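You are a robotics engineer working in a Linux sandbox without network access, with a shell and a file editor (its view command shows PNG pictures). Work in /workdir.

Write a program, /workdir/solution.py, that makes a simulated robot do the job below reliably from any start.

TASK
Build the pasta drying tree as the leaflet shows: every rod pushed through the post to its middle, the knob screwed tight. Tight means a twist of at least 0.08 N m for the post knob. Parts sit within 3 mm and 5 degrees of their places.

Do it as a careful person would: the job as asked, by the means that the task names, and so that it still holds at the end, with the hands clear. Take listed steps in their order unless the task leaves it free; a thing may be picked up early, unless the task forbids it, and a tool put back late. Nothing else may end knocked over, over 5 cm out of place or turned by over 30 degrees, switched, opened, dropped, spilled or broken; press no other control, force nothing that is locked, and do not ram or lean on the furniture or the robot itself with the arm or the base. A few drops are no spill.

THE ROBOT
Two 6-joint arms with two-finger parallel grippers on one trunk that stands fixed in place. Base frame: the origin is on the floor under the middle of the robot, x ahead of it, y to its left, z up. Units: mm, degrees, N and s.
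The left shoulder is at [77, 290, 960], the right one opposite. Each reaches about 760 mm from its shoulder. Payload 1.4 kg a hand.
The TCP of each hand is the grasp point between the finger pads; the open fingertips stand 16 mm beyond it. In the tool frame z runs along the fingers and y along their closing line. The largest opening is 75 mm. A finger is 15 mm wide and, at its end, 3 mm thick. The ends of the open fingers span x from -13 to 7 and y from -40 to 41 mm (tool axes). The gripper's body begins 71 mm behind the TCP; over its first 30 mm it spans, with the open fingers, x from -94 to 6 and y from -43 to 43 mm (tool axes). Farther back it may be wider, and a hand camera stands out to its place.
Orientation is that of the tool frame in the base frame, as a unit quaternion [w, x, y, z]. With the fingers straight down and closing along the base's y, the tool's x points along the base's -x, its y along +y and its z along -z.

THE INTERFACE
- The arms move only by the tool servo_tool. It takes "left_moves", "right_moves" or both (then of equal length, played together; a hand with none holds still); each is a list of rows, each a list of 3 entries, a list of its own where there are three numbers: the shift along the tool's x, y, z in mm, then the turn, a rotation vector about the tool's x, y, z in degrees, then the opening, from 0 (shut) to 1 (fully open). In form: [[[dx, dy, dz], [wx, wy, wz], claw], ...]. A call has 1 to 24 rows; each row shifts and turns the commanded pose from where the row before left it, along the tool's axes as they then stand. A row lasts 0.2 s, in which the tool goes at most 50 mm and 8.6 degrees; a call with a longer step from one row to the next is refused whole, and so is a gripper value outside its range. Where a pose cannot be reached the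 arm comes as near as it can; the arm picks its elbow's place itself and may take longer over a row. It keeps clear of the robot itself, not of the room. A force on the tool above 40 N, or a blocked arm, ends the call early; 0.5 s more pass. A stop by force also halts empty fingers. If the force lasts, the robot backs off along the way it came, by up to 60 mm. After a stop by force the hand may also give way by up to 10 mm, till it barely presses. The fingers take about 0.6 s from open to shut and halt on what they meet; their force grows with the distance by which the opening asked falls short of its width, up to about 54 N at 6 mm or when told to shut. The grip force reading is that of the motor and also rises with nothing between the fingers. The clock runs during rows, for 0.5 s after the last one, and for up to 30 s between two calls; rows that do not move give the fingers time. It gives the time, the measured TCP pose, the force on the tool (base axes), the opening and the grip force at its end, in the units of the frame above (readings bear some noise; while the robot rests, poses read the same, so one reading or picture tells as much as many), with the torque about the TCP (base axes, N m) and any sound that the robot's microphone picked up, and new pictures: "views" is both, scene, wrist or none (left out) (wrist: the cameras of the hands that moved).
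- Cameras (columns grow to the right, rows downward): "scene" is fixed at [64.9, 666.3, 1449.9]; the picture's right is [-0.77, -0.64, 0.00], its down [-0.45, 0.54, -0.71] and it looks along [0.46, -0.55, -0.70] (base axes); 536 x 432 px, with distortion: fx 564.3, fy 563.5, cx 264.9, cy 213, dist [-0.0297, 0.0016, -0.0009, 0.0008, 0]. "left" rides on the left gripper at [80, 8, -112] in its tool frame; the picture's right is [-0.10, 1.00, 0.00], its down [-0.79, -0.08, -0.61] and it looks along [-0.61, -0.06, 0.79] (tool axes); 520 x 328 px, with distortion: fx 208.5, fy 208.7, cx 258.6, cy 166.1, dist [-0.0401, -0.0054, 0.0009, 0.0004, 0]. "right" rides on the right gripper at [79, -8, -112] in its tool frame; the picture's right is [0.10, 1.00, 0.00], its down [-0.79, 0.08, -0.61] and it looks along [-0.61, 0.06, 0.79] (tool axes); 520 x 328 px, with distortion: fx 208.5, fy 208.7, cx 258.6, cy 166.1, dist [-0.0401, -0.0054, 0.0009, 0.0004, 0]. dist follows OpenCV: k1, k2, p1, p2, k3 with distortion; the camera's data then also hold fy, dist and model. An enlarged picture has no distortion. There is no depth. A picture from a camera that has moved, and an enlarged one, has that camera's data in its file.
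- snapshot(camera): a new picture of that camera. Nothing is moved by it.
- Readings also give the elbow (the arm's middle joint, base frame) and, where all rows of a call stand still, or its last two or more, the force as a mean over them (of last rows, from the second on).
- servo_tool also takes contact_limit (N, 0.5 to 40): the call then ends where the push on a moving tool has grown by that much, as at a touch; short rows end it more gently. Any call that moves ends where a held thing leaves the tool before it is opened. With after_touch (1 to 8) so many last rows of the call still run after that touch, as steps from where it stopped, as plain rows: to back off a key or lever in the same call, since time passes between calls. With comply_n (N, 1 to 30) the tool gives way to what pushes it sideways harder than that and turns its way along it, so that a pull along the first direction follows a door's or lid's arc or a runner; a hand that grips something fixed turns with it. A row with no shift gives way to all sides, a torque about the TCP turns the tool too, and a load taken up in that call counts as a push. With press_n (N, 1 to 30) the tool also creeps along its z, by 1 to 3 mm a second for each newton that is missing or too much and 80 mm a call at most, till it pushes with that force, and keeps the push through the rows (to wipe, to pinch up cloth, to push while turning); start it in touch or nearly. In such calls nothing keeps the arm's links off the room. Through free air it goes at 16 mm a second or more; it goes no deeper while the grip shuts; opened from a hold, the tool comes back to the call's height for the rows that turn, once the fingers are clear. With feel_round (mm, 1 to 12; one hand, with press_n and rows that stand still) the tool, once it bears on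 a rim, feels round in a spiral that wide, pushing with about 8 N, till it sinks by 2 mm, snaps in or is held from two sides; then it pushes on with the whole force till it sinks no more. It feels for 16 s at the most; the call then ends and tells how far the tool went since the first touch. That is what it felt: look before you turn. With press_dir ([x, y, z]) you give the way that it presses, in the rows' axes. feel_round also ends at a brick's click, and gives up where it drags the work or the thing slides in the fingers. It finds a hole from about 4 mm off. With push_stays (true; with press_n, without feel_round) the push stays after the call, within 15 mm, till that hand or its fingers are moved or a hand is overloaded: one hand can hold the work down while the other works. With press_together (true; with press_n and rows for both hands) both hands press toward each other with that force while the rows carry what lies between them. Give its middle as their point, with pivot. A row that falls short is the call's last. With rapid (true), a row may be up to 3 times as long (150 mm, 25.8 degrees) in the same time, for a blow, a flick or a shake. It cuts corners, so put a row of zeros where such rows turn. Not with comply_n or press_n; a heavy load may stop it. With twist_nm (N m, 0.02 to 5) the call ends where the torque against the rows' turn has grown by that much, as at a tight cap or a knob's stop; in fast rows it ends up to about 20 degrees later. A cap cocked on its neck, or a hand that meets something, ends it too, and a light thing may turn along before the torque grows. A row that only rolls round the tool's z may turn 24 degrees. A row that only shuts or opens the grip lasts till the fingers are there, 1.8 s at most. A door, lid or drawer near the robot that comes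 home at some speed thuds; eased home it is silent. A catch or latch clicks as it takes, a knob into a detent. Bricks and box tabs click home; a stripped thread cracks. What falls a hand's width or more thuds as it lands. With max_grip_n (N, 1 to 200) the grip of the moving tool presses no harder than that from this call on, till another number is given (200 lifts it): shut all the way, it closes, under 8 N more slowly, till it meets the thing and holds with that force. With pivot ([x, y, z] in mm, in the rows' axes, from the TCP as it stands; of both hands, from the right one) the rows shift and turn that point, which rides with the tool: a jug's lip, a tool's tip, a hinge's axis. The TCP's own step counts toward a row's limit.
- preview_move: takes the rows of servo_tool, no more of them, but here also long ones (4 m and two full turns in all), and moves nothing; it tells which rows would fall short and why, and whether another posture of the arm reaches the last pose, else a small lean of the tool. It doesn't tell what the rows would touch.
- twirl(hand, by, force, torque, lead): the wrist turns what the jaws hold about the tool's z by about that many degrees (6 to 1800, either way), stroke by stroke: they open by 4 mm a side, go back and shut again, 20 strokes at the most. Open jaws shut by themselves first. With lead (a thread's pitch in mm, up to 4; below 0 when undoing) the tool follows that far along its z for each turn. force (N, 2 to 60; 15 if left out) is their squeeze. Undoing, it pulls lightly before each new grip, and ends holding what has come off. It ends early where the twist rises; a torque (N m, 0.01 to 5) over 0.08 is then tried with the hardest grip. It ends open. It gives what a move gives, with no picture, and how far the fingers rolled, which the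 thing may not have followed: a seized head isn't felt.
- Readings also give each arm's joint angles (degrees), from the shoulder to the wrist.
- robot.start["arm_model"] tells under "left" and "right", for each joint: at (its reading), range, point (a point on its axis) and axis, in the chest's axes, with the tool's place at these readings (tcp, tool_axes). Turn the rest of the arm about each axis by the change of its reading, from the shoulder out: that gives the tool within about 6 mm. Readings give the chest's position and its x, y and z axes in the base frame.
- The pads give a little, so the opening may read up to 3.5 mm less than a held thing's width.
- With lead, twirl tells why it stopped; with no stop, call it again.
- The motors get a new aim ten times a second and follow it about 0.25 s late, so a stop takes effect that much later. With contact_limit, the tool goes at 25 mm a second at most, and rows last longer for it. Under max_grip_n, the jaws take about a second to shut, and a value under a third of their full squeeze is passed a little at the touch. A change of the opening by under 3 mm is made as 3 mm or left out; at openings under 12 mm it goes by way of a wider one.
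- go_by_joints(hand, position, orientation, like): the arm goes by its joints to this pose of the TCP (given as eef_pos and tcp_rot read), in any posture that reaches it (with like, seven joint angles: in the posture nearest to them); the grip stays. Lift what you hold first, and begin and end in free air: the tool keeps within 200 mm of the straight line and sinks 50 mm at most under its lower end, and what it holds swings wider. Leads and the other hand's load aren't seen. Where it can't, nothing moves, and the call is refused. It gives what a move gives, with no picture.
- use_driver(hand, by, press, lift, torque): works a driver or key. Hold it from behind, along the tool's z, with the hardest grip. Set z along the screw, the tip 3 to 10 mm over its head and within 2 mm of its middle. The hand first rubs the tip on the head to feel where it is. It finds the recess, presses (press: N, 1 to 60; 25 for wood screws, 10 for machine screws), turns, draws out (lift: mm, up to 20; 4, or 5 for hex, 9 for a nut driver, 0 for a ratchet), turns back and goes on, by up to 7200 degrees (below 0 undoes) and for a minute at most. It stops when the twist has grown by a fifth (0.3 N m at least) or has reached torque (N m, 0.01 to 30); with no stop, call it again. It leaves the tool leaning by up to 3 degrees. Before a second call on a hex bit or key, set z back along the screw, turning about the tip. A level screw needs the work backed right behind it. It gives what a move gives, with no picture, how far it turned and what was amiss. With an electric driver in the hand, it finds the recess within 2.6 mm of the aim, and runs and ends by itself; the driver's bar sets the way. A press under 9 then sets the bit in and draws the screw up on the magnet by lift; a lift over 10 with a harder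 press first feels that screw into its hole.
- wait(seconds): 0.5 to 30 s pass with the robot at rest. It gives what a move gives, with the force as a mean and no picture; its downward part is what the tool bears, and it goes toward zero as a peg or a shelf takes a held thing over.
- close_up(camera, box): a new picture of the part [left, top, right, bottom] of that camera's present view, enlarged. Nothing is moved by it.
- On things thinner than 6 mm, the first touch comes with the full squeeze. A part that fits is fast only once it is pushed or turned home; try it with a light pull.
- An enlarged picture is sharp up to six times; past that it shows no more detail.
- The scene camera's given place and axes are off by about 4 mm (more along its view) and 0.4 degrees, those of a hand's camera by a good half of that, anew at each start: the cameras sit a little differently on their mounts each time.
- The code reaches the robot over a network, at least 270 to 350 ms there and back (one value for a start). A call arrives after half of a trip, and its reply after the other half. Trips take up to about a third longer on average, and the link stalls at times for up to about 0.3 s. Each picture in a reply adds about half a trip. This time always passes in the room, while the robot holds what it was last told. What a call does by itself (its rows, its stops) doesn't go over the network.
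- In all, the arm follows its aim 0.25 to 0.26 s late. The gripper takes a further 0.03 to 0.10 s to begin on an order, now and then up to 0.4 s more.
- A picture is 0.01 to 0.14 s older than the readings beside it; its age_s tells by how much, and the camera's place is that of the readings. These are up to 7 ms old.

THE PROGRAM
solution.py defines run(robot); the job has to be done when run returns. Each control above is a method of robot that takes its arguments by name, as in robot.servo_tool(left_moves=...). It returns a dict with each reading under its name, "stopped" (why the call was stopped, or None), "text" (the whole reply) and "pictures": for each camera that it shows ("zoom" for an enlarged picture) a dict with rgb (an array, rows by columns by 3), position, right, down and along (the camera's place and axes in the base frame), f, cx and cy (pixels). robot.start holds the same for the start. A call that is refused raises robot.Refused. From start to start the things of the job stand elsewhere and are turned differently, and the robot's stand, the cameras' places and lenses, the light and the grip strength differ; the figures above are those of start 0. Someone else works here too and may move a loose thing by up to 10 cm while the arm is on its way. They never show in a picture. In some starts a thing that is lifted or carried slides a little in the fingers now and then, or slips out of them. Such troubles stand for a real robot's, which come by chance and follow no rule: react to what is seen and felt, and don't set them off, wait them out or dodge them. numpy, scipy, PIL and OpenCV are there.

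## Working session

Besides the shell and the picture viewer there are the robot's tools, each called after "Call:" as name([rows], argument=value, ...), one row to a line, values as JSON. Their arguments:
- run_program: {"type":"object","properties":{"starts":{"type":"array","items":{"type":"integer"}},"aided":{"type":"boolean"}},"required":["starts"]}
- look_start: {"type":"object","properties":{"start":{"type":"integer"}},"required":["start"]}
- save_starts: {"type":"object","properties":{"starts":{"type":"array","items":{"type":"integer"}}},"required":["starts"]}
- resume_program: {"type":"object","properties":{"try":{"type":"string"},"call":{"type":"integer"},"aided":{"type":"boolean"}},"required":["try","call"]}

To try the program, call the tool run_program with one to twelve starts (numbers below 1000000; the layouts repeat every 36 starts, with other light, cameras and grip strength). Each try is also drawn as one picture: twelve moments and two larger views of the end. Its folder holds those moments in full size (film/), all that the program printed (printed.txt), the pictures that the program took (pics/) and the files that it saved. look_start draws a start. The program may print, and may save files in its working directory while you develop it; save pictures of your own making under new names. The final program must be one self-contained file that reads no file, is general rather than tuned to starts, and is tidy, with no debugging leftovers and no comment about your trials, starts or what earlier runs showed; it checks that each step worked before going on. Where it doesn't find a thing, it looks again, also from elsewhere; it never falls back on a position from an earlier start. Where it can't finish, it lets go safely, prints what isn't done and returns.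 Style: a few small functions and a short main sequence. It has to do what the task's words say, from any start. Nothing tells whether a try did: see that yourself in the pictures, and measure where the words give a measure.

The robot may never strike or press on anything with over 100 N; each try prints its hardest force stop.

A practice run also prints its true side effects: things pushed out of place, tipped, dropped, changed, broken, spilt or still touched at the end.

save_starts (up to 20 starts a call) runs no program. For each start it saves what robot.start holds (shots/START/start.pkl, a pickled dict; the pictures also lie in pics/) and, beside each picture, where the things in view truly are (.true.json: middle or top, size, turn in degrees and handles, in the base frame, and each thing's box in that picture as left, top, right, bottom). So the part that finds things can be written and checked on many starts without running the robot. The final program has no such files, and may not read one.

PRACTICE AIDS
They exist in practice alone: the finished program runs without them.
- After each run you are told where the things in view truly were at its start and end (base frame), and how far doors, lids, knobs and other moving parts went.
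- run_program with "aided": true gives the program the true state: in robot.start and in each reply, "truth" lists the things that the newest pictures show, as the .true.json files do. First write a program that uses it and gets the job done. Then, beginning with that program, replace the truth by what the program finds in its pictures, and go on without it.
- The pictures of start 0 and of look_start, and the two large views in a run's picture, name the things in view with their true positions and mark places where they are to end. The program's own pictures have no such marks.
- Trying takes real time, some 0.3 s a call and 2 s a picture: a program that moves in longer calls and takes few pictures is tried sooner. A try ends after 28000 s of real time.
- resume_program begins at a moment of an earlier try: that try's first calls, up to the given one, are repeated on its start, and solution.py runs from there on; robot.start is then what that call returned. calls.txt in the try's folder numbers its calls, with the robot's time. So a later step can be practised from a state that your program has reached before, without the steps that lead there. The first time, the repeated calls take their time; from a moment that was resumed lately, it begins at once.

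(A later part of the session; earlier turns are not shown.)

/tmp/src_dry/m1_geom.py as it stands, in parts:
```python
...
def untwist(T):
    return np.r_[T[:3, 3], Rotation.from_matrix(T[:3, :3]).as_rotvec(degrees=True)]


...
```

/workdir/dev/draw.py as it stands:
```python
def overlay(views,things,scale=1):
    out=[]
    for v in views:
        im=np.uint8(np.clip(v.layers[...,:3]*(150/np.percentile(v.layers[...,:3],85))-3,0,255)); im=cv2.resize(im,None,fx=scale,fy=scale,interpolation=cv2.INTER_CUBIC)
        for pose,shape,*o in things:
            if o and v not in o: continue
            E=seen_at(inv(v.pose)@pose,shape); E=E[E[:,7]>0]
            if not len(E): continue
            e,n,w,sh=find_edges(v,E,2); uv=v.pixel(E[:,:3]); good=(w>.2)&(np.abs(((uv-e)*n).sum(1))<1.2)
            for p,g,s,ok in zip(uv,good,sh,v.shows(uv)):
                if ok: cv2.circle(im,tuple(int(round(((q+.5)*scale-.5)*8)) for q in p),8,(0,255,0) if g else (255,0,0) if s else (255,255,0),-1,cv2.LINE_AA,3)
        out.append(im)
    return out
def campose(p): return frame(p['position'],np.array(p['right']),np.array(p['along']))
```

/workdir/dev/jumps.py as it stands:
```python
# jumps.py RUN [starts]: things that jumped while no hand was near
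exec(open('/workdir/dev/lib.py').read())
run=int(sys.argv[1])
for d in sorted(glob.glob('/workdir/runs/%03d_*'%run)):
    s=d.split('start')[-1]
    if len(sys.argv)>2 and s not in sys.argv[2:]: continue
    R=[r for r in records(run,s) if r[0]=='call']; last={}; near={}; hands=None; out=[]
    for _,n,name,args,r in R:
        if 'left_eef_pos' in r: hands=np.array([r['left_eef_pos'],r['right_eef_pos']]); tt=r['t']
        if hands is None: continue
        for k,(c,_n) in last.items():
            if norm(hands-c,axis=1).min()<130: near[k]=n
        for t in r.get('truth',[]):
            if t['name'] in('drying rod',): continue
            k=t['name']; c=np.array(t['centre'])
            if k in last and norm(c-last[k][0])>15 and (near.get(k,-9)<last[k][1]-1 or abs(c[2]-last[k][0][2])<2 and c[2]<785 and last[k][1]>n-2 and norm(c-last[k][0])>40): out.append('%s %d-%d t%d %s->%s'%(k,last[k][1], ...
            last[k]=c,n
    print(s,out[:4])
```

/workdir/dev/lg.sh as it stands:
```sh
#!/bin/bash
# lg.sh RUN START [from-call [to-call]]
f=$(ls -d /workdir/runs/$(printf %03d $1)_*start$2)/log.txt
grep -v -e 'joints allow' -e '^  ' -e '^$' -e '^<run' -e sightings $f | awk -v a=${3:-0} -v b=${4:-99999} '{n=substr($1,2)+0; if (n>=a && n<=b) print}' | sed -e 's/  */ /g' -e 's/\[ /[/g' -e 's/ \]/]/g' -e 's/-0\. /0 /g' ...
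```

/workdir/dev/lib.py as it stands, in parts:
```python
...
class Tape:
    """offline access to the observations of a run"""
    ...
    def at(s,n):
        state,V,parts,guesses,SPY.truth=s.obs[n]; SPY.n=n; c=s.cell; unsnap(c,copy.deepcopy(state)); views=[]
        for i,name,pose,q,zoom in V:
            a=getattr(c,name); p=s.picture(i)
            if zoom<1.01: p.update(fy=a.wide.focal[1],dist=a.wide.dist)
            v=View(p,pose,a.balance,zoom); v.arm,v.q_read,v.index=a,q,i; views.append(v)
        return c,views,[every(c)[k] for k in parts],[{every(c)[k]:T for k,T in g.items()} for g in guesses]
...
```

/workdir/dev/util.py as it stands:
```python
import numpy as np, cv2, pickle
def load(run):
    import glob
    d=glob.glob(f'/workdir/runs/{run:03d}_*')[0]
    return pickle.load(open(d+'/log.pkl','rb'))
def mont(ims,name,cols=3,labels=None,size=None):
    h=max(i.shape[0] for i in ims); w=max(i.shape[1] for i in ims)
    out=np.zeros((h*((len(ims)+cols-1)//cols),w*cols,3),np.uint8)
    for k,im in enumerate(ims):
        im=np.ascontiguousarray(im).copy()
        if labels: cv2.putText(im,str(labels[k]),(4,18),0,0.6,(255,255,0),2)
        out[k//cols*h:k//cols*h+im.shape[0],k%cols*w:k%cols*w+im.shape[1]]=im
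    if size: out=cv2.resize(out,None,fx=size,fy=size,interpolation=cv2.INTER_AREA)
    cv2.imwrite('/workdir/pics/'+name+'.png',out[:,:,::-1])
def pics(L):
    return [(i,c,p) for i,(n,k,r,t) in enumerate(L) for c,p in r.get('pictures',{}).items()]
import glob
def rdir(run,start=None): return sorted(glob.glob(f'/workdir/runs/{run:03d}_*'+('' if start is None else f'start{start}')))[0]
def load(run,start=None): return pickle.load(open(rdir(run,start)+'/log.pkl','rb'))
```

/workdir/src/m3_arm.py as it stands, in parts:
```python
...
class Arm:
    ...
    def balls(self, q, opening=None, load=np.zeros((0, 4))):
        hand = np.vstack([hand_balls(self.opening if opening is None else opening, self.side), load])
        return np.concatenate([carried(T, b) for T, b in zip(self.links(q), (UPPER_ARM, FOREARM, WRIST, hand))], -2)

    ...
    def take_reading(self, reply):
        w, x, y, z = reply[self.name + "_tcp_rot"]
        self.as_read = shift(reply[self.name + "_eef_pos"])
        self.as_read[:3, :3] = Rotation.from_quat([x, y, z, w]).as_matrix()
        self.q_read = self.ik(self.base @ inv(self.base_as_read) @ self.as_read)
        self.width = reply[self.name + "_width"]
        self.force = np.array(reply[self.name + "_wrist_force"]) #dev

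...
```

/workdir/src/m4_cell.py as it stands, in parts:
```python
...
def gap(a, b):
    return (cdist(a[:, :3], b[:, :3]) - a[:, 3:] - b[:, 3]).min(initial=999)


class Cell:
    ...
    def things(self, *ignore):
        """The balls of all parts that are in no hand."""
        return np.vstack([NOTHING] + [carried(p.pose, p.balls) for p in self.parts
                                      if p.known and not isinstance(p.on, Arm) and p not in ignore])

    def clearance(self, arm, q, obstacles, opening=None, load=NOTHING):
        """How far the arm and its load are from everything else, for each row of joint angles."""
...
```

Call:
run_program(starts=[15,10,11,5,9,1,3,4,7,16,17,19], aided=true)

```text
start 15: the program ran to its end; ended at 2568 s after 1558 calls; force stops 0; side effects: none; picture: runs/039_start15/film.png
truly, at the start (base frame, mm): lower foot middle [481.0, -51.0, 764.0], turned 113.0 degrees; cross foot middle [551.0, 428.0, 760.0], turned -179.0 degrees; drilled post middle [667.0, 22.0, 774.0], turned -136.0 degrees; drying rod middle [523.0, 369.0, 765.0], turned 1.0 degrees; drying rod middle [524.0, 329.0, 765.0], turned 1.0 degrees; drying rod middle [524.0, 289.0, 765.0], turned 1.0 degrees; drying rod middle [532.0, -181.0, 765.0], turned 1.0 degrees; drying rod middle [533.0, -221.0, 765.0], turned 1.0 degrees; drying rod middle [534.0, -261.0, 765.0], turned 1.0 degrees; drying rod middle [534.0, -301.0, 765.0], turned 1.0 degrees; drying rod middle [535.0, -341.0, 765.0], turned 1.0 degrees; post knob middle [363.0, -79.0, 771.0], turned -138.0 degrees; dowel board middle [529.0, 14.0, 757.0], turned -89.0 degrees
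truly, at the end (base frame, mm): lower foot middle [457.0, 3.0, 764.0], turned 80.0 degrees; cross foot middle [457.0, 3.0, 764.0], turned -9.0 degrees; drilled post middle [457.0, 3.0, 916.0], turned -101.0 degrees; drying rod middle [457.0, 5.0, 985.0], turned -77.0 degrees; drying rod middle [459.0, 3.0, 925.0], turned 169.0 degrees; drying rod middle [457.0, 4.0, 945.0], turned -55.0 degrees; drying rod middle [457.0, 3.0, 905.0], turned -101.0 degrees; drying rod middle [456.0, 3.0, 965.0], turned 33.0 degrees; drying rod middle [458.0, 5.0, 1045.0], turned 57.0 degrees; drying rod middle [457.0, 3.0, 1005.0], turned 11.0 degrees; drying rod middle [457.0, 4.0, 1025.0], turned -33.0 degrees; post knob middle [457.0, 3.0, 1085.0], turned 171.0 degrees
the left arm was stopped: stopped in row 5 (left hand): the held thing left the tool; the commanded pose is now the measured one

start 10: the program ran to its end; ended at 2973 s after 1715 calls; force stops 0; side effects: none; picture: runs/039_start10/film.png
truly, at the start (base frame, mm): lower foot middle [300.0, 63.0, 764.0], turned -179.0 degrees; cross foot middle [341.0, 245.0, 764.0], turned 0.0 degrees; drilled post middle [510.0, 47.0, 774.0], turned -137.0 degrees; drying rod middle [369.0, 395.0, 765.0], turned 0.0 degrees; drying rod middle [370.0, 355.0, 765.0], turned 0.0 degrees; drying rod middle [370.0, 315.0, 765.0], turned 0.0 degrees; drying rod middle [374.0, -155.0, 765.0], turned 0.0 degrees; drying rod middle [374.0, -195.0, 765.0], turned 0.0 degrees; drying rod middle [374.0, -235.0, 765.0], turned 0.0 degrees; drying rod middle [375.0, -275.0, 765.0], turned 0.0 degrees; drying rod middle [375.0, -315.0, 765.0], turned 0.0 degrees; post knob middle [266.0, -43.0, 771.0],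 turned -46.0 degrees; dowel board middle [372.0, 40.0, 757.0], turned -90.0 degrees; drying tree leaflet middle [701.0, 127.0, 873.0], turned -89.0 degrees
truly, at the end (base frame, mm): lower foot middle [360.0, 30.0, 764.0], turned -49.0 degrees; cross foot middle [360.0, 30.0, 764.0], turned 41.0 degrees; drilled post middle [360.0, 30.0, 916.0], turned -50.0 degrees; drying rod middle [360.0, 30.0, 1005.0], turned 63.0 degrees; drying rod middle [360.0, 29.0, 925.0], turned 41.0 degrees; drying rod middle [360.0, 28.0, 965.0], turned 86.0 degrees; drying rod middle [360.0, 30.0, 905.0], turned -50.0 degrees; drying rod middle [361.0, 29.0, 945.0], turned -4.0 degrees; drying rod middle [361.0, 29.0, 985.0], turned -27.0 degrees; drying rod middle [362.0, 30.0, 1025.0], turned 19.0 degrees; drying rod middle [361.0, 28.0, 1045.0], turned -72.0 degrees; post knob middle [360.0, 30.0, 1085.0], turned -13.0 degrees; dowel board middle [372.0, 40.0, 757.0], turned -90.0 degrees
the rod cannot be moved
the rod cannot be moved
the knob is not where it was
the post is not where it was

start 11: the program ran to its end; ended at 2557 s after 1504 calls; force stops 0; side effects: none; picture: runs/039_start11/film.png
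truly, at the start (base frame, mm): lower foot middle [402.0, -24.0, 764.0], turned -90.0 degrees; cross foot middle [329.0, 80.0, 764.0], turned 91.0 degrees; drilled post middle [570.0, -19.0, 774.0], turned -137.0 degrees; drying rod middle [432.0, 331.0, 765.0], turned 0.0 degrees; drying rod middle [432.0, 291.0, 765.0], turned 0.0 degrees; drying rod middle [432.0, 251.0, 765.0], turned 0.0 degrees; drying rod middle [432.0, -219.0, 765.0], turned 0.0 degrees; drying rod middle [432.0, -259.0, 765.0], turned 0.0 degrees; drying rod middle [432.0, -299.0, 765.0], turned 0.0 degrees; drying rod middle [432.0, -339.0, 765.0], turned 0.0 degrees; drying rod middle [432.0, -379.0, 765.0], turned 0.0 degrees; post knob middle [462.0, -143.0, 771.0], turned -104.0 degrees; dowel board middle [432.0, -24.0, 757.0], turned -90.0 degrees
truly, at the end (base frame, mm): lower foot middle [399.0, 1.0, 764.0], turned -71.0 degrees; cross foot middle [399.0, 1.0, 764.0], turned 20.0 degrees; drilled post middle [399.0, 1.0, 916.0], turned -72.0 degrees; drying rod middle [399.0, 0.0, 965.0], turned 64.0 degrees; drying rod middle [399.0, 1.0, 1005.0], turned 40.0 degrees; drying rod middle [399.0, 1.0, 905.0], turned 110.0 degrees; drying rod middle [398.0, 1.0, 925.0], turned 18.0 degrees; drying rod middle [399.0, 1.0, 945.0], turned 154.0 degrees; drying rod middle [400.0, 0.0, 985.0], turned -49.0 degrees; drying rod middle [399.0, 1.0, 1025.0], turned -4.0 degrees; drying rod middle [399.0, 2.0, 1045.0], turned -94.0 degrees; post knob middle [399.0, 1.0, 1085.0], turned 175.0 degrees; dowel board middle [432.0, -24.0, 757.0], turned -90.0 degrees
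the cross foot is not where it was

start 5: the program ran to its end; ended at 2736 s after 1578 calls; force stops 0; side effects: none; picture: runs/039_start5/film.png
truly, at the start (base frame, mm): lower foot middle [377.0, 68.0, 764.0], turned -10.0 degrees; cross foot middle [387.0, 173.0, 764.0], turned -167.0 degrees; drilled post middle [570.0, -3.0, 774.0], turned -137.0 degrees; drying rod middle [430.0, 346.0, 765.0], turned 0.0 degrees; drying rod middle [430.0, 306.0, 765.0], turned 0.0 degrees; drying rod middle [430.0, 266.0, 765.0], turned 0.0 degrees; drying rod middle [433.0, -204.0, 765.0], turned 0.0 degrees; drying rod middle [433.0, -244.0, 765.0], turned 0.0 degrees; drying rod middle [433.0, -284.0, 765.0], turned 0.0 degrees; drying rod middle [433.0, -324.0, 765.0], turned 0.0 degrees; drying rod middle [434.0, -364.0, 765.0], turned 0.0 degrees; post knob middle [288.0, -158.0, 771.0], turned 71.0 degrees; dowel board middle [432.0, -9.0, 757.0], turned -90.0 degrees
truly, at the end (base frame, mm): lower foot middle [399.0, -1.0, 764.0], turned 123.0 degrees; cross foot middle [399.0, -1.0, 764.0], turned -146.0 degrees; drilled post middle [399.0, -1.0, 916.0], turned -58.0 degrees; drying rod middle [400.0, 1.0, 1005.0], turned 54.0 degrees; drying rod middle [399.0, -1.0, 965.0], turned 77.0 degrees; drying rod middle [399.0, -1.0, 905.0], turned -58.0 degrees; drying rod middle [399.0, -1.0, 925.0], turned 32.0 degrees; drying rod middle [399.0, -1.0, 945.0], turned 166.0 degrees; drying rod middle [399.0, -1.0, 985.0], turned -36.0 degrees; drying rod middle [399.0, -1.0, 1045.0], turned -81.0 degrees; drying rod middle [399.0, -1.0, 1025.0], turned 9.0 degrees; post knob middle [399.0, -1.0, 1085.0], turned 1.0 degrees; orange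 middle [131.0, 678.0, 832.0], turned -86.0 degrees; apple middle [198.0, 704.0, 827.0], turned -160.0 degrees; dowel board middle [432.0, -9.0, 757.0], turned -90.0 degrees; mandarin middle [189.0, 729.0, 878.0], turned 160.0 degrees
the right arm was stopped: stopped in row 8 (right hand): the held thing left the tool; the commanded pose is now the measured one

start 9: the program ran to its end; ended at 2736 s after 1653 calls; force stops 0; side effects: none; picture: runs/039_start9/film.png
truly, at the start (base frame, mm): lower foot middle [426.0, -57.0, 764.0], turned -69.0 degrees; cross foot middle [400.0, 125.0, 764.0], turned 164.0 degrees; drilled post middle [568.0, -12.0, 774.0], turned -138.0 degrees; drying rod middle [438.0, 341.0, 765.0], turned -1.0 degrees; drying rod middle [437.0, 301.0, 765.0], turned -1.0 degrees; drying rod middle [436.0, 261.0, 765.0], turned -1.0 degrees; drying rod middle [425.0, -209.0, 765.0], turned -1.0 degrees; drying rod middle [425.0, -249.0, 765.0], turned -1.0 degrees; drying rod middle [424.0, -289.0, 765.0], turned -1.0 degrees; drying rod middle [423.0, -329.0, 765.0], turned -1.0 degrees; drying rod middle [422.0, -369.0, 765.0], turned -1.0 degrees; post knob middle [315.0, -118.0, 771.0], turned -18.0 degrees; dowel board middle [430.0, -14.0, 757.0], turned -91.0 degrees
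truly, at the end (base frame, mm): lower foot middle [397.0, 1.0, 764.0], turned -67.0 degrees; cross foot middle [397.0, 1.0, 764.0], turned -157.0 degrees; drilled post middle [397.0, 1.0, 916.0], turned -68.0 degrees; drying rod middle [397.0, 1.0, 1005.0], turned 44.0 degrees; drying rod middle [396.0, 0.0, 965.0], turned 67.0 degrees; drying rod middle [396.0, 1.0, 925.0], turned 21.0 degrees; drying rod middle [396.0, 2.0, 905.0], turned -67.0 degrees; drying rod middle [398.0, 1.0, 945.0], turned -23.0 degrees; drying rod middle [398.0, 1.0, 1025.0], turned 0.0 degrees; drying rod middle [397.0, 0.0, 985.0], turned -45.0 degrees; drying rod middle [397.0, 1.0, 1045.0], turned -90.0 degrees; post knob middle [397.0, 1.0, 1085.0], turned 145.0 degrees; dowel board middle [430.0, -14.0, 757.0], turned -91.0 degrees; apple middle [198.0, 704.0, 827.0], turned -160.0 degrees

start 1: the program ran to its end; ended at 2726 s after 1636 calls; force stops 0; side effects: none; picture: runs/039_start1/film.png
truly, at the start (base frame, mm): lower foot middle [264.0, 90.0, 764.0], turned -134.0 degrees; cross foot middle [307.0, 219.0, 764.0], turned -1.0 degrees; drilled post middle [472.0, 16.0, 774.0], turned -138.0 degrees; drying rod middle [340.0, 368.0, 765.0], turned -1.0 degrees; drying rod middle [339.0, 328.0, 765.0], turned -1.0 degrees; drying rod middle [338.0, 288.0, 765.0], turned -1.0 degrees; drying rod middle [330.0, -181.0, 765.0], turned -1.0 degrees; drying rod middle [330.0, -221.0, 765.0], turned -1.0 degrees; drying rod middle [329.0, -261.0, 765.0], turned -1.0 degrees; drying rod middle [328.0, -301.0, 765.0], turned -1.0 degrees; drying rod middle [328.0, -341.0, 765.0], turned -1.0 degrees; post knob middle [304.0, -117.0, 771.0],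 turned -118.0 degrees; dowel board middle [334.0, 14.0, 757.0], turned -91.0 degrees; drying tree leaflet middle [687.0, 146.0, 873.0], turned -91.0 degrees
truly, at the end (base frame, mm): lower foot middle [323.0, -2.0, 764.0], turned -51.0 degrees; cross foot middle [323.0, -2.0, 764.0], turned 40.0 degrees; drilled post middle [323.0, -2.0, 916.0], turned -51.0 degrees; drying rod middle [323.0, -3.0, 965.0], turned 83.0 degrees; drying rod middle [322.0, -3.0, 1005.0], turned 61.0 degrees; drying rod middle [323.0, -2.0, 925.0], turned 39.0 degrees; drying rod middle [323.0, -2.0, 905.0], turned -51.0 degrees; drying rod middle [324.0, -3.0, 945.0], turned -6.0 degrees; drying rod middle [323.0, -3.0, 985.0], turned -28.0 degrees; drying rod middle [323.0, -2.0, 1025.0], turned 17.0 degrees; drying rod middle [323.0, -2.0, 1045.0], turned -74.0 degrees; post knob middle [323.0, -2.0, 1085.0], turned 152.0 degrees; dowel board middle [334.0, 13.0, 757.0], turned -91.0 degrees
the lower foot is not where it was

start 3: the program ran to its end; ended at 2973 s after 1330 calls; force stops 0; side effects: none; picture: runs/039_start3/film.png
truly, at the start (base frame, mm): lower foot middle [467.0, 57.0, 764.0], turned 47.0 degrees; cross foot middle [491.0, 278.0, 764.0], turned 0.0 degrees; drilled post middle [659.0, 78.0, 774.0], turned -137.0 degrees; drying rod middle [522.0, 428.0, 765.0], turned 0.0 degrees; drying rod middle [522.0, 388.0, 765.0], turned 0.0 degrees; drying rod middle [521.0, 348.0, 765.0], turned 0.0 degrees; drying rod middle [521.0, -122.0, 765.0], turned 0.0 degrees; drying rod middle [521.0, -162.0, 765.0], turned 0.0 degrees; drying rod middle [521.0, -202.0, 765.0], turned 0.0 degrees; drying rod middle [521.0, -242.0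, 765.0], turned 0.0 degrees; drying rod middle [520.0, -282.0, 765.0], turned 0.0 degrees; post knob middle [550.0, -81.0, 771.0], turned 53.0 degrees; dowel board middle [521.0, 73.0, 757.0], turned -90.0 degrees
truly, at the end (base frame, mm): lower foot middle [498.0, 48.0, 847.0], turned 108.0 degrees; cross foot middle [502.0, 49.0, 848.0], turned 75.0 degrees; drilled post middle [650.0, 56.0, 890.0], turned -74.0 degrees; drying rod middle [741.0, 127.0, 879.0], turned 86.0 degrees; drying rod middle [698.0, 67.0, 903.0], turned 91.0 degrees; drying rod middle [557.0, 250.0, 757.0], turned 49.0 degrees; drying rod middle [666.0, -29.0, 824.0], turned 107.0 degrees; drying rod middle [672.0, 99.0, 845.0], turned 73.0 degrees; drying rod middle [685.0, 55.0, 875.0], turned -19.0 degrees; drying rod middle [734.0, 30.0, 858.0], turned -59.0 degrees; drying rod middle [768.0, 77.0, 873.0], turned 50.0 degrees; post knob middle [562.0, -82.0, 771.0], turned 40.0 degrees; dowel board middle [521.0, 73.0, 757.0], turned -90.0 degrees
the left arm was stopped: stopped in row 11 (left hand): the held thing left the tool; the commanded pose is now the measured one
the rod was not found
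the rod cannot be moved
the rod is not in the hand
the rod was not found
the post is not where it was
the pair of feet was not found
the post is not where it was
the pair of feet was not found
the rod cannot be moved
FAILED fit rod 8

start 4: the program ran to its end; ended at 2388 s after 1433 calls; force stops 0; side effects: none; picture: runs/039_start4/film.png
truly, at the start (base frame, mm): lower foot middle [532.0, -47.0, 764.0], turned 106.0 degrees; cross foot middle [458.0, 103.0, 764.0], turned -178.0 degrees; drilled post middle [622.0, -14.0, 774.0], turned -138.0 degrees; drying rod middle [486.0, 337.0, 765.0], turned 0.0 degrees; drying rod middle [485.0, 297.0, 765.0], turned 0.0 degrees; drying rod middle [485.0, 257.0, 765.0], turned 0.0 degrees; drying rod middle [483.0, -213.0, 765.0], turned 0.0 degrees; drying rod middle [483.0, -253.0, 765.0], turned 0.0 degrees; drying rod middle [483.0, -293.0, 765.0], turned 0.0 degrees; drying rod middle [482.0, -333.0, 765.0], turned 0.0 degrees; drying rod middle [482.0, -373.0, 765.0], turned 0.0 degrees; post knob middle [301.0, -122.0, 759.0], turned -26.0 degrees; dowel board middle [484.0, -18.0, 757.0], turned -90.0 degrees
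truly, at the end (base frame, mm): lower foot middle [405.0, -3.0, 764.0], turned 120.0 degrees; cross foot middle [405.0, -3.0, 764.0], turned -149.0 degrees; drilled post middle [405.0, -3.0, 916.0], turned -61.0 degrees; drying rod middle [406.0, -2.0, 1005.0], turned 52.0 degrees; drying rod middle [407.0, -3.0, 1025.0], turned 7.0 degrees; drying rod middle [405.0, -3.0, 925.0], turned 29.0 degrees; drying rod middle [406.0, -3.0, 905.0], turned -61.0 degrees; drying rod middle [406.0, -3.0, 945.0], turned -16.0 degrees; drying rod middle [405.0, -3.0, 965.0], turned 74.0 degrees; drying rod middle [406.0, -3.0, 985.0], turned -38.0 degrees; drying rod middle [405.0, -3.0, 1045.0], turned -83.0 degrees; post knob middle [405.0, -3.0, 1085.0], turned -82.0 degrees
the cross foot does not go in

start 7: the program ran to its end; ended at 2682 s after 1565 calls; force stops 0; side effects: none; picture: runs/039_start7/film.png
truly, at the start (base frame, mm): lower foot middle [343.0, -114.0, 764.0], turned -90.0 degrees; cross foot middle [343.0, 91.0, 764.0], turned 0.0 degrees; drilled post middle [511.0, -109.0, 774.0], turned -137.0 degrees; drying rod middle [374.0, 241.0, 765.0], turned 0.0 degrees; drying rod middle [374.0, 201.0, 765.0], turned 0.0 degrees; drying rod middle [374.0, 161.0, 765.0], turned 0.0 degrees; drying rod middle [372.0, -309.0, 765.0], turned 0.0 degrees; drying rod middle [372.0, -349.0, 765.0], turned 0.0 degrees; drying rod middle [372.0, -389.0, 765.0], turned 0.0 degrees; drying rod middle [372.0, -429.0, 765.0], turned 0.0 degrees; drying rod middle [372.0, -469.0, 765.0], turned 0.0 degrees; post knob middle [420.0, -145.0, 771.0], turned 65.0 degrees; dowel board middle [373.0, -114.0, 757.0], turned -90.0 degrees; drying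 tree leaflet middle [678.0, 73.0, 873.0], turned -88.0 degrees
truly, at the end (base frame, mm): lower foot middle [361.0, 5.0, 764.0], turned 151.0 degrees; cross foot middle [361.0, 5.0, 764.0], turned -118.0 degrees; drilled post middle [361.0, 5.0, 916.0], turned -30.0 degrees; drying rod middle [362.0, 5.0, 985.0], turned -7.0 degrees; drying rod middle [361.0, 5.0, 945.0], turned 16.0 degrees; drying rod middle [361.0, 5.0, 905.0], turned -30.0 degrees; drying rod middle [361.0, 5.0, 925.0], turned -119.0 degrees; drying rod middle [361.0, 4.0, 965.0], turned -75.0 degrees; drying rod middle [361.0, 5.0, 1025.0], turned -142.0 degrees; drying rod middle [361.0, 5.0, 1005.0], turned -97.0 degrees; drying rod middle [361.0, 5.0, 1045.0], turned -53.0 degrees; post knob middle [361.0, 5.0, 1085.0], turned -54.0 degrees; dowel board middle [373.0, -114.0, 757.0], turned -90.0 degrees; orange middle [81.0, 628.0, 832.0], turned -86.0 degrees; apple middle [148.0, 654.0, 827.0], turned -160.0 degrees; mandarin middle [139.0, 679.0, 878.0], turned 160.0 degrees
the rod cannot be brought to its place

start 16: the program ran to its end; ended at 2669 s after 1630 calls; force stops 0; side effects: none; picture: runs/039_start16/film.png
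truly, at the start (base frame, mm): lower foot middle [361.0, -51.0, 764.0], turned -95.0 degrees; cross foot middle [293.0, 124.0, 764.0], turned 1.0 degrees; drilled post middle [464.0, -73.0, 774.0], turned -136.0 degrees; drying rod middle [320.0, 274.0, 765.0], turned 1.0 degrees; drying rod middle [321.0, 234.0, 765.0], turned 1.0 degrees; drying rod middle [322.0, 194.0, 765.0], turned 1.0 degrees; drying rod middle [330.0, -276.0, 765.0], turned 1.0 degrees; drying rod middle [331.0, -316.0, 765.0], turned 1.0 degrees; drying rod middle [331.0, -356.0, 765.0], turned 1.0 degrees; drying rod middle [332.0, -396.0, 765.0], turned 1.0 degrees; drying rod middle [333.0, -436.0, 765.0], turned 1.0 degrees; post knob middle [179.0, -132.0, 771.0], turned 119.0 degrees; dowel board middle [326.0, -81.0, 757.0], turned -89.0 degrees; drying tree leaflet middle [658.0, 85.0, 873.0], turned -82.0 degrees
truly, at the end (base frame, mm): lower foot middle [304.0, 0.0, 764.0], turned 152.0 degrees; cross foot middle [304.0, 0.0, 764.0], turned 62.0 degrees; drilled post middle [304.0, 0.0, 916.0], turned 151.0 degrees; drying rod middle [306.0, 0.0, 985.0], turned -7.0 degrees; drying rod middle [305.0, 0.0, 945.0], turned 16.0 degrees; drying rod middle [304.0, 1.0, 905.0], turned -30.0 degrees; drying rod middle [305.0, 1.0, 925.0], turned -120.0 degrees; drying rod middle [304.0, 0.0, 1005.0], turned -97.0 degrees; drying rod middle [304.0, 0.0, 965.0], turned -76.0 degrees; drying rod middle [304.0, 1.0, 1025.0], turned -142.0 degrees; drying rod middle [305.0, -1.0, 1045.0], turned -52.0 degrees; post knob middle [304.0, 0.0, 1085.0], turned 25.0 degrees; dowel board middle [326.0, -81.0, 757.0], turned -89.0 degrees

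start 17: the program ran to its end; ended at 2543 s after 1507 calls; force stops 0; side effects: none; picture: runs/039_start17/film.png
truly, at the start (base frame, mm): lower foot middle [432.0, 64.0, 764.0], turned 106.0 degrees; cross foot middle [312.0, 38.0, 764.0], turned -85.0 degrees; drilled post middle [575.0, -49.0, 774.0], turned -137.0 degrees; drying rod middle [439.0, 302.0, 765.0], turned 0.0 degrees; drying rod middle [439.0, 262.0, 765.0], turned 0.0 degrees; drying rod middle [439.0, 222.0, 765.0], turned 0.0 degrees; drying rod middle [436.0, -248.0, 765.0], turned 0.0 degrees; drying rod middle [436.0, -288.0, 765.0], turned 0.0 degrees; drying rod middle [436.0, -328.0, 765.0], turned 0.0 degrees; drying rod middle [435.0, -368.0, 765.0], turned 0.0 degrees; drying rod middle [435.0, -408.0, 765.0], turned 0.0 degrees; post knob middle [422.0, -203.0, 771.0], turned 127.0 degrees; dowel board middle [437.0, -53.0, 757.0], turned -90.0 degrees
truly, at the end (base frame, mm): lower foot middle [390.0, -6.0, 764.0], turned 123.0 degrees; cross foot middle [390.0, -6.0, 764.0], turned -147.0 degrees; drilled post middle [390.0, -6.0, 916.0], turned -58.0 degrees; drying rod middle [389.0, -7.0, 1005.0], turned 54.0 degrees; drying rod middle [389.0, -7.0, 965.0], turned 77.0 degrees; drying rod middle [390.0, -7.0, 905.0], turned -58.0 degrees; drying rod middle [389.0, -7.0, 925.0], turned 32.0 degrees; drying rod middle [391.0, -6.0, 945.0], turned 166.0 degrees; drying rod middle [391.0, -6.0, 985.0], turned -35.0 degrees; drying rod middle [390.0, -6.0, 1025.0], turned 9.0 degrees; drying rod middle [390.0, -6.0, 1045.0], turned -80.0 degrees; post knob middle [390.0, -6.0, 1085.0], turned 91.0 degrees; dowel board middle [437.0, -53.0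, 757.0], turned -90.0 degrees

start 19: the program ran to its end; ended at 2387 s after 1420 calls; force stops 0; side effects: none; picture: runs/039_start19/film.png
truly, at the start (base frame, mm): lower foot middle [353.0, 13.0, 764.0], turned 114.0 degrees; cross foot middle [295.0, 174.0, 764.0], turned 1.0 degrees; drilled post middle [466.0, -23.0, 774.0], turned -136.0 degrees; drying rod middle [323.0, 325.0, 765.0], turned 1.0 degrees; drying rod middle [323.0, 285.0, 765.0], turned 1.0 degrees; drying rod middle [324.0, 245.0, 765.0], turned 1.0 degrees; drying rod middle [332.0, -225.0, 765.0], turned 1.0 degrees; drying rod middle [332.0, -265.0, 765.0], turned 1.0 degrees; drying rod middle [333.0, -305.0, 765.0], turned 1.0 degrees; drying rod middle [334.0, -345.0, 765.0], turned 1.0 degrees; drying rod middle [334.0, -385.0, 765.0], turned 1.0 degrees; post knob middle [196.0, -100.0, 771.0], turned 25.0 degrees; dowel board middle [328.0, -30.0, 757.0], turned -89.0 degrees; drying tree leaflet middle [655.0, 69.0, 873.0], turned -99.0 degrees
truly, at the end (base frame, mm): lower foot middle [323.0, 11.0, 764.0], turned 112.0 degrees; cross foot middle [323.0, 11.0, 764.0], turned 23.0 degrees; drilled post middle [323.0, 11.0, 916.0], turned -69.0 degrees; drying rod middle [323.0, 10.0, 965.0], turned 66.0 degrees; drying rod middle [323.0, 11.0, 1005.0], turned 44.0 degrees; drying rod middle [324.0, 10.0, 905.0], turned 111.0 degrees; drying rod middle [322.0, 10.0, 925.0], turned 21.0 degrees; drying rod middle [323.0, 11.0, 945.0], turned -24.0 degrees; drying rod middle [323.0, 12.0, 985.0], turned -46.0 degrees; drying rod middle [322.0, 11.0, 1025.0], turned -2.0 degrees; drying rod middle [324.0, 11.0, 1045.0], turned -91.0 degrees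; post knob middle [323.0, 11.0, 1085.0], turned -78.0 degrees; dowel board middle [328.0, -30.0, 757.0], turned -89.0 degrees
```

```bash
cd /workdir; grep -n TROUBLE runs/039*/log.txt | cut -c6-220; python3 dev/jumps.py 39 2>&1 | tail -20 | cut -c1-200
```

```text
039_start1/log.txt:35:[83] TROUBLE the lower foot is not where it was lay_lower_foot:1672 fetch:1529 pick:1442 observe:2293 observe:1291
039_start10/log.txt:266:[394] TROUBLE the rod cannot be moved fit_rod:1923 thread_rod:1813 fetch:1532 make_way:1517 set_aside:1497
039_start10/log.txt:512:[730] TROUBLE the rod cannot be moved fit_rod:1923 thread_rod:1813 fetch:1532 make_way:1517 set_aside:1497
039_start10/log.txt:767:[1088] TROUBLE the knob is not where it was run_knob_down:2103 set_knob:2027 fetch:1529 pick:1442 observe:2293 observe:1291
039_start10/log.txt:1082:[1505] TROUBLE the post is not where it was true_rods:2013 trim_rod:1993 observe:2293 observe:1291
039_start11/log.txt:50:[98] TROUBLE the cross foot is not where it was mount_cross_foot:1678 slot_in:1613 fetch:1529 pick:1442 observe:2293 observe:1291
039_start15/log.txt:69:[134] TROUBLE the left arm was stopped: stopped in row 5 (left hand): the held thing left the tool; the commanded pose is now the measured one mount_cross_foot:1678 slot_in:1615 travel:938 swe
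039_start3/log.txt:305:[437] TROUBLE the left arm was stopped: stopped in row 11 (left hand): the held thing left the tool; the commanded pose is now the measured one fit_rod:1923 thread_rod:1817 travel:938 sweep:74
039_start3/log.txt:327:[537] TROUBLE the rod was not found recover:2181 find:1154
039_start3/log.txt:633:[988] TROUBLE the rod cannot be moved fit_rod:1923 thread_rod:1813 fetch:1532 make_way:1517 set_aside:1497
039_start3/log.txt:648:[1015] TROUBLE the rod is not in the hand fit_rod:1923 thread_rod:1813 fetch:1529 pick:1450 check_grip:1428
039_start3/log.txt:689:[1120] TROUBLE the rod was not found recover:2181 find:1154
039_start3/log.txt:741:[1181] TROUBLE the post is not where it was fit_rod:1923 thread_rod:1820 see:1565 observe:2293 observe:1291
039_start3/log.txt:777:[1235] TROUBLE the pair of feet was not found recover:2176 find_tree:2158 find:1154
039_start3/log.txt:787:[1248] TROUBLE the post is not where it was fit_rod:1923 thread_rod:1820 see:1565 observe:2293 observe:1291
039_start3/log.txt:824:[1304] TROUBLE the pair of feet was not found recover:2176 find_tree:2158 find:1154
039_start3/log.txt:843:[1326] TROUBLE the rod cannot be moved fit_rod:1923 thread_rod:1813 fetch:1532 make_way:1517 set_aside:1497
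039_start4/log.txt:76:[130] TROUBLE the cross foot does not go in mount_cross_foot:1678 slot_in:1621 seat:1596
039_start5/log.txt:599:[850] TROUBLE the right arm was stopped: stopped in row 8 (right hand): the held thing left the tool; the commanded pose is now the measured one fit_rod:1923 thread_rod:1813 fetch:1529 pick:14
039_start7/log.txt:691:[989] TROUBLE the rod cannot be brought to its place fit_rod:1923 thread_rod:1813 fetch:1533
1 []
10 ['post knob 1085-1086 t1791 [230 155 771]->[293 127 771]']
11 ['cross foot 95-96 t220 [385 172 764]->[473 205 764]']
15 []
16 ['apple 39-40 t80 [ 98 654 827]->[ 24 674 891]', 'apple 43-44 t89 [ 24 674 891]->[ 98 654 827]', 'apple 46-83 t193 [ 98 654 827]->[ 24 674 891]', 'apple 89-873 t1487 [ 24 674 891]->[ 98 654 827]']
17 ['apple 39-44 t90 [198 654 827]->[124 674 891]', 'apple 92-1079 t1810 [124 674 891]->[198 654 827]', 'apple 1084-1085 t1822 [198 654 827]->[124 674 891]', 'apple 1093-1504 t2535 [124 674 891]->[198
19 []
3 ['lower foot 1044-1045 t2067 [454  44 764]->[473 -41 845]', 'cross foot 1044-1045 t2067 [454  44 764]->[474 -42 845]', 'drilled post 1044-1045 t2067 [463  50 917]->[ 578 -148  877]', 'lower foot 109
4 ['apple 37-37 t75 [248 704 827]->[174 724 891]', 'apple 37-38 t80 [174 724 891]->[248 704 827]', 'apple 38-38 t80 [248 704 827]->[174 724 891]', 'apple 38-39 t81 [174 724 891]->[248 704 827]']
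5 []
7 ['apple 721-721 t1285 [148 654 827]->[ 74 674 891]', 'apple 721-722 t1286 [ 74 674 891]->[148 654 827]', 'apple 722-722 t1286 [148 654 827]->[ 74 674 891]', 'apple 722-723 t1286 [ 74 674 891]->[148 
9 []
```

```bash
cd /workdir; grep -n "STEP 12" runs/039_start3/log.txt; n=$(grep "STEP 12" runs/039_start3/log.txt | sed 's/^\[\([0-9]*\)\].*/\1/'); bash dev/lg.sh 39 3 $n | grep -v -e "by readings" -e "fingers" | cut -c1-190 | head -70
```

```text
623:[974] === STEP 12 fit rod 8
[974] === checkpoint 12 call 974 t 1906.8 real 1957 cpu 326
[974] === STEP 12 fit rod 8
[974] choose [(-7, 0), (-9, -6), (-1, 6), (-8, -12), (-2, 12), (-9, -18), (-10, 18), (-3, -24), (-13, 24), (-2, -30), (-3, 30), (-4, -36), (-5, 36), (-4, -42), (-5, -48), (-5, -54), (-5, -60
[974] reach_top left -45 6 32.5
[979] obs left [-0.6 0 -1.1 0.1 0 -0.1] post [0.3 -0.2 0 0 0 -0.1] rod [0 -0.1 -0.3 0.4 -0.3 0] rod [0.1 0.1 0.7 -0.1 -0.6 0] 61/62 108/122 119/129 [198]
[979] post true [452 42 916] y-76 t0 err [2 2 0] | rod true [452 41 1005] y36 t68 err [2 3 1] | rod true [451 42 1025] y-7 t68 err [2 2 1]
[988] obs left [0.2 0.1 0 0 0 -0.1] post [0.3 -0.5 0 0 0 -4.8] rod [0 -0.1 0.6 0.2 -0.3 0] rod [0.1 0.1 -0.6 -0.1 0.1 0] 50/56 103/122 104/113 [167, 169, 169]
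[988] post true [452 41 916] y-75 t0 err [3 2 0] | rod true [452 41 1005] y37 t68 err [2 2 1] | rod true [452 42 1025] y-7 t68 err [2 2 1]
[988] fetch rod left -2.2 [-7 0 80 127.3 0 127.3]
[988] TROUBLE the rod cannot be moved fit_rod:1923 thread_rod:1813 fetch:1532 make_way:1517 set_aside:1497
[991] choose [(-7, 0), (-10, -6), (-1, 6), (-8, -12), (-2, 12), (-9, -18), (-3, 18), (-4, -24), (-13, 24), (1, -30), (-3, 30), (-4, -36), (-5, 36), (-4, -42), (-5, -48), (-5, -54), (-5, -60)
[991] reach_top left -15 -30 32.5
[996] obs left [-0.6 0.8 -0.7 0 0 -0.1] post [-0.1 -0.8 0 0 0 -0.3] rod [0 0 0.5 0.2 -0.1 0] rod [0.1 0 0.6 -0.1 0 0] 41/43 122/141 36/44 [131]
[996] post true [452 41 916] y-75 t0 err [2 2 0] | rod true [452 41 1005] y37 t68 err [1 1 1] | rod true [452 42 1025] y-7 t68 err [1 1 1]
[1004] obs left [0 -1.7 0.4 0.4 0 -0.1] post [1.1 1.8 0 0 0 4] rod [0 -0.1 -0.2 0.1 0 0] rod [-0.1 0 0.7 -0.1 -0.6 0] 44/45 125/137 51/55 [151, 148, 0]
[1004] post true [454 44 916] y-100 t0 err [2 0 0] | rod true [453 44 1005] y12 t68 err [2 0 1] | rod true [453 44 1025] y-32 t68 err [1 2 1]
[1004] fetch rod left 2.8 [-6.8 0 81.8 142.8 0 109.6]
[1008] obs left [-0.1 1.8 -1.9 -0.1 -0.1 -0.2] rod [1 -1.4 0 0 0 -1.3] 79/104 [47]
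[1008] rod true [619 206 757] y22 t0 err [0 5 1]
[1010] obs left [0.1 -0.1 0 0 0 0] rod [0.9 1.7 0 0 0 -0.1] 75/82 [51]
[1010] rod true [619 206 757] y22 t0 err [1 7 1]
[1015] TROUBLE the rod is not in the hand fit_rod:1923 thread_rod:1813 fetch:1529 pick:1450 check_grip:1428
[1020] candidates rod 2 [25 25 24 23 22 21 21 21]
[1020] look closely rod [532.3 465.5 768 -1 89.9 1] 0.25
[1035] said ['right hand out of reach, approached as far as the arm can: row 10 (row 10: the arm would meet the other arm; short by 4.0 mm and 3.0 degrees)']
[1036] said ['right hand out of reach, approached as far as the arm can: row 1 (row 1: the arm would meet the other arm; short by 3.0 mm and 3.0 degrees)']
[1040] candidates rod 4 [26 21 21 20 20 18 18 17]
[1040] candidates rod 6 [24 21 20 20 20 20 20 20]
[1040] search fails rod [677.2 310.9 764.7 71.9 68.6 -70.8] 0.26
[1041] said ['right hand out of reach, approached as far as the arm can: row 11 (row 11: the arm would meet the other arm; short by 8.0 mm and 6.0 degrees)']
[1042] said ['right hand out of reach, approached as far as the arm can: row 1 (row 1: the arm would meet the other arm; short by 4.0 mm and 2.0 degrees)']
[1043] said ['right hand out of reach, approached as far as the arm can: row 1 (row 1: the arm would meet the other arm; short by 48.0 mm and 7.0 degrees)']
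[1051] candidates rod 7 [28 27 27 27 27 26 26 26]
[1051] look closely rod [693.9 327.9 755.6 70.7 67.5 -71.6] 0.28
[1060] candidates rod 2 [26 26 25 24 24 23 21 21]
[1060] candidates rod 9 [30 30 29 28 28 28 28 27]
[1060] search fails rod [695.6 325.3 754.7 69.4 70.1 -68.5] 0.31
[1073] candidates rod 12 [51 51 49 49 48 48 34 34]
[1073] look closely rod [621 210.5 757.8 -17.8 88.1 18.1] 0.52
[1091] said ['stops so far: 1', 'stopped in row 15 (right hand): the arm was blocked (hand on something outside); the commanded pose is now the measured one']
[1093] said ['stops so far: 2', 'stopped in row 15 (right hand): the arm was blocked (hand on something outside); the commanded pose is now the measured one']
[1095] said ['stops so far: 3', 'stopped in row 20 (right hand): the arm was blocked (hand on something outside); the commanded pose is now the measured one']
[1097] said ['stops so far: 4', 'stopped in row 14 (right hand): the arm was blocked (hand on something outside); the commanded pose is now the measured one']
[1098] candidates rod 3 [40 39 31 31 30 30 30 25]
[1098] candidates rod 15 [54 54 34 34 32 32 32 31]
[1098] search fails rod [619.4 209.6 758.2 -17.5 87.9 18.2] 0.54
[1099] said ['stops so far: 4']
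[1100] said ['stops so far: 4']
[1102] said ['stops so far: 4']
[1105] said ['stops so far: 4']
[1107] said ['stops so far: 4']
[1110] said ['stops so far: 4']
[1111] candidates rod 17 [35 34 34 33 33 32 32 30]
[1111] look closely rod [696.6 270.2 753.8 69.3 70.2 -68.3] 0.35
[1112] said ['stops so far: 4']
[1115] said ['stops so far: 4']
[1116] said ['stops so far: 4']
[1119] said ['stops so far: 4']
[1120] candidates rod 2 [36 35 34 34 33 33 32 32]
[1120] candidates rod 19 [35 35 35 34 34 33 32 32]
[1120] search fails rod [622.2 217 761.2 -17.8 87.8 18.6] 0.36
[1120] TROUBLE the rod was not found recover:2181 find:1154
[1121] said ['stops so far: 4']
[1123] candidates rod 2 [26 25 25 20 19 19 18 17]
[1123] look closely rod [666.8 343.4 770.5 70.7 62.9 -76.6] 0.26
[1124] said ['stops so far: 4']
[1126] said ['stops so far: 4']
[1129] said ['stops so far: 4']
[1130] said ['stops so far: 4']
[1133] said ['stops so far: 4']
```

```bash
cd /workdir; cat > /tmp/t.py <<'EOF'
exec(open('/workdir/dev/lib.py').read())
t=Tape(39,3)
c,v,p,g=t.at(1010)
for k in range(1011,1048):
    name,args,r=t.calls[k]
    if 'right_eef_pos' in r:
        for a in c.arms: a.take_reading(r); a.base=a.usual_base
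        gp=gap(c.left.balls(c.left.q),c.right.balls(c.right.q))
        rows=[(x[0],len(y)) for x,y in args.items() if x.endswith('moves')] or args.get('hand')
        print(k,name[:5],rows,'L',np.int_(r['left_eef_pos']),'R',np.int_(r['right_eef_pos']),np.int_(c.right.q),'gap %d'%gp,'tree',[int(c.clearance(a,a.q,c.things())[0]) for a in c.arms], [l for l in r['text'].split('\n') if 'reach' in l][:1])
    else: print(k,name,args.get('camera'))
EOF
python3 /tmp/t.py 2>&1 | cut -c1-250; grep -c "meet the other" runs/03[589]*/log.txt | grep -v ":0"; grep -h "said" runs/03[589]*/log.txt | grep -o "(row [0-9]*: [a-z' ]*" | sed 's/[0-9]//g' | sort | uniq -c
```

```text
1011 servo [('l', 6)] L [543 181 790] R [ 251 -232 1021] [ 19 -21 112  74  91   3] gap 360 tree [-12, 5] []
1012 servo [('l', 3)] L [544 182 786] R [ 251 -232 1021] [ 19 -21 112  74  90   3] gap 363 tree [-9, 5] []
1013 servo [('l', 3)] L [546 184 783] R [ 251 -232 1021] [ 19 -21 112  74  90   3] gap 364 tree [-7, 5] []
1014 servo [('l', 3)] L [547 185 781] R [ 251 -232 1021] [ 19 -21 112  74  90   3] gap 365 tree [-6, 5] []
1015 servo [('l', 4)] L [542 182 786] R [ 251 -232 1021] [ 19 -21 112  74  90   3] gap 365 tree [-11, 5] []
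1016 servo [('l', 3)] L [540 181 786] R [ 251 -232 1021] [ 19 -21 112  74  90   3] gap 365 tree [-11, 5] []
1017 servo [('l', 8)] L [529 179 839] R [ 251 -232 1021] [ 19 -21 112  74  90   3] gap 362 tree [6, 5] []
1018 servo [('r', 8)] L [529 178 839] R [ 237 -235 1072] [ 19 -19  99  86  90   3] gap 368 tree [6, -6] []
1019 snapshot left
1020 snapshot right
1021 servo [('r', 6)] L [529 178 839] R [ 251 -232 1022] [ 18 -21 112  74  90   3] gap 363 tree [6, 5] []
1022 go_by right L [529 178 840] R [ 251 -232 1022] [ 19 -21 112  74  90   3] gap 363 tree [6, 5] []
1023 servo [('l', 13)] L [534 506 829] R [ 251 -232 1022] [ 18 -21 112  74  90   3] gap 484 tree [19, 5] []
1024 go_by left L [535 506 829] R [ 251 -232 1022] [ 19 -21 112  74  90   3] gap 483 tree [19, 5] []
1025 snapshot left
1026 servo [('l', 14)] L [512 431 831] R [ 251 -232 1021] [ 18 -21 112  74  90   3] gap 474 tree [26, 5] []
1027 go_by left L [512 431 831] R [ 251 -232 1021] [ 18 -21 112  74  90   3] gap 474 tree [26, 5] []
1028 snapshot left
1029 servo [('l', 17)] L [ 256  304 1015] R [ 251 -233 1021] [ 18 -21 112  74  90   3] gap 426 tree [4, 5] []
1030 go_by left L [ 256  304 1015] R [ 251 -233 1021] [ 18 -21 112  74  90   3] gap 426 tree [4, 5] []
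1031 servo [('r', 24)] L [ 255  304 1015] R [ 368  220 1084] [55 29 68 20 86 41] gap 61 tree [3, 52] []
1032 servo [('r', 18)] L [ 255  304 1015] R [392 359 832] [ 64  77  47  -7 110  86] gap 73 tree [3, 31] []
1033 go_by right L [ 255  304 1015] R [392 359 831] [ 64  77  47  -7 110  86] gap 74 tree [3, 31] []
1034 snapshot right
1035 servo [('r', 24)] L [ 255  304 1015] R [341 335 803] [ 67  71  53   0 107  42] gap 38 tree [3, 21] ['right hand out of reach, approached as far as the arm can: row 10 (row 10: the arm would meet the other arm; short by 4.0 mm and 3.0 degrees)']
1036 servo [('r', 24)] L [ 255  304 1015] R [341 335 803] [ 67  71  53   0 107  42] gap 38 tree [3, 21] ['right hand out of reach, approached as far as the arm can: row 1 (row 1: the arm would meet the other arm; short by 3.0 mm and 3.0 degrees)']
1037 servo [('r', 2)] L [ 255  304 1015] R [341 335 803] [ 67  71  53   0 107  42] gap 38 tree [3, 20] []
1038 go_by right L [ 255  304 1015] R [387 376 894] [  70   90   30  -26  107 -108] gap 44 tree [3, 36] []
1039 go_by right L [ 255  304 1015] R [387 376 894] [  70   90   30  -26  107 -108] gap 44 tree [3, 36] []
1040 snapshot right
1041 servo [('r', 24)] L [ 255  304 1015] R [400 353 846] [ 68  81  41 -13 106 -69] gap 39 tree [3, 56] ['right hand out of reach, approached as far as the arm can: row 11 (row 11: the arm would meet the other arm; short by 8.0 mm and 6.0 degrees)']
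1042 servo [('r', 24)] L [ 255  304 1015] R [400 353 846] [ 68  81  41 -13 105 -69] gap 39 tree [3, 56] ['right hand out of reach, approached as far as the arm can: row 1 (row 1: the arm would meet the other arm; short by 4.0 mm and 2.0 degrees)']
1043 servo [('r', 24)] L [ 255  304 1015] R [400 353 846] [ 68  81  41 -13 105 -69] gap 39 tree [3, 56] ['right hand out of reach, approached as far as the arm can: row 1 (row 1: the arm would meet the other arm; short by 48.0 mm and 7.0 degrees)']
1044 servo [('r', 6)] L [ 255  304 1015] R [456 280 810] [ 62  75  53 -13 109 -51] gap 95 tree [3, 17] []
1045 go_by right L [ 255  303 1015] R [ 248 -232 1021] [ 19 -21 112  75  90   4] gap 425 tree [3, 3] []
1046 go_by right L [ 255  303 1015] R [ 248 -232 1021] [ 19 -21 112  75  91   4] gap 425 tree [3, 3] []
1047 servo [('l', 13)] L [331 218 891] R [ 248 -232 1021] [ 19 -21 112  75  90   4] gap 405 tree [52, 3] []
runs/035_start7/log.txt:17
runs/038_start5/log.txt:4
runs/039_start11/log.txt:1
runs/039_start3/log.txt:5
runs/039_start9/log.txt:4
     31 (row : the arm would meet the other arm
      8 (row : the arm would meet the robot's body
```

```bash
cd /workdir; cat > /tmp/t.py <<'EOF'
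exec(open('/workdir/dev/lib.py').read())
t=Tape(39,3)
i=0; F={}
for k in sorted(t.calls):
    if t.calls[k][0] in('snapshot','close_up'): F[k]=t.files[i]; i+=1
ks=[1008,1010,1019,1025,1028,1034]
mont([cv2.imread(F[k])[:,:,::-1] for k in ks],'a',3,[str(k) for k in ks],1.0)
c,v,p,g=t.at(1010); print(untwist(p[0].pose),p[0].askew, untwist(c.left.tool))
EOF
python3 /tmp/t.py 2>&1 | cut -c1-250;  bash dev/lg.sh 39 3 425 560 | grep -v -e "by readings" -e "fingers" | cut -c1-170 | head -40
```

```text
[ 619.2  211.   758.   114.6   23.3 -114.6] False [538.1 178.3 801.  -32.8 162.    4.2]
[429] obs left [-0.1 -1.2 -1.1 0.1 0 0.1] rod [0.2 1.2 0 0 0 -0.1] 71/75 [48]
[429] rod true [522 348 765] y0 t0 err [-3 4 0]
[431] obs left [0.1 0 0.2 0 0 0] rod [-0.1 -0.3 0 0 0 0.1] 150/153 [104]
[431] rod true [522 348 765] y0 t0 err [-4 4 0]
[435] obs left [0 0 0 0 0 0] rod [-0.3 -0.2 -1.5 0.1 -1.1 0.1] 80/87 [54]
[435] rod true [520 348 814] y0 t0 err [-3 2 3]
[436] said ['stopped in row 11 (left hand): the held thing left the tool; the commanded pose is now the measured one']
[437] TROUBLE the left arm was stopped: stopped in row 11 (left hand): the held thing left the tool; the commanded pose is now the measured one fit_rod:1923 thread_rod:18
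[441] candidates rod 2 [28 27 27 27 24 22 22 17]
[441] look closely rod [676.6 -28.3 768.7 71.6 60.2 -79.6] 0.29
[460] candidates rod 4 [24 20 18 18 14 14 13 0]
[460] candidates rod 6 [35 35 34 33 32 32 32 31]
[460] search fails rod [627.8 213.9 756.3 -17.4 88 17.6] 0.36
[467] candidates rod 7 [30 28 27 27 26 24 23 21]
[467] look closely rod [703.8 328.3 750.2 69.5 67.5 -71.2] 0.3
[477] candidates rod 2 [17 17 16 15 15 15 14 14]
[477] candidates rod 9 [53 53 52 52 29 29 18 18]
[477] search fails rod [619.7 209.9 757.2 -17.8 88.5 17.9] 0.54
[487] candidates rod 11 [28 28 25 25 25 24 23 22]
[487] look closely rod [701.6 -205.2 751.9 69.7 70.5 -68.2] 0.28
[506] candidates rod 4 [40 40 40 39 37 37 37 37]
[506] candidates rod 15 [33 33 29 29 28 26 25 25]
[506] search fails rod [498.5 219.8 746 67.2 72.1 -65.7] 0.41
[519] candidates rod 17 [35 34 34 33 29 28 28 27]
[519] look closely rod [696.6 138.1 755.7 68.5 69.6 -68.7] 0.36
[537] candidates rod 4 [0 0 0 0 0 0 0 0]
[537] candidates rod 21 [25 24 24 22 22 22 17 17]
[537] search fails rod [694.4 347.3 756.8 69 68.8 -69.7] 0.26
[537] TROUBLE the rod was not found recover:2181 find:1154
[539] candidates rod 2 [36 36 35 35 35 35 35 34]
[539] look closely rod [448.8 -294.2 769.6 10.2 95.5 -9.2] 0.36
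[559] candidates rod 4 [24 23 23 22 22 22 21 20]
[559] candidates rod 6 [25 23 22 22 22 21 21 21]
[559] search fails rod [666.6 -184.1 769.7 68.4 70.8 -67.5] 0.25
```

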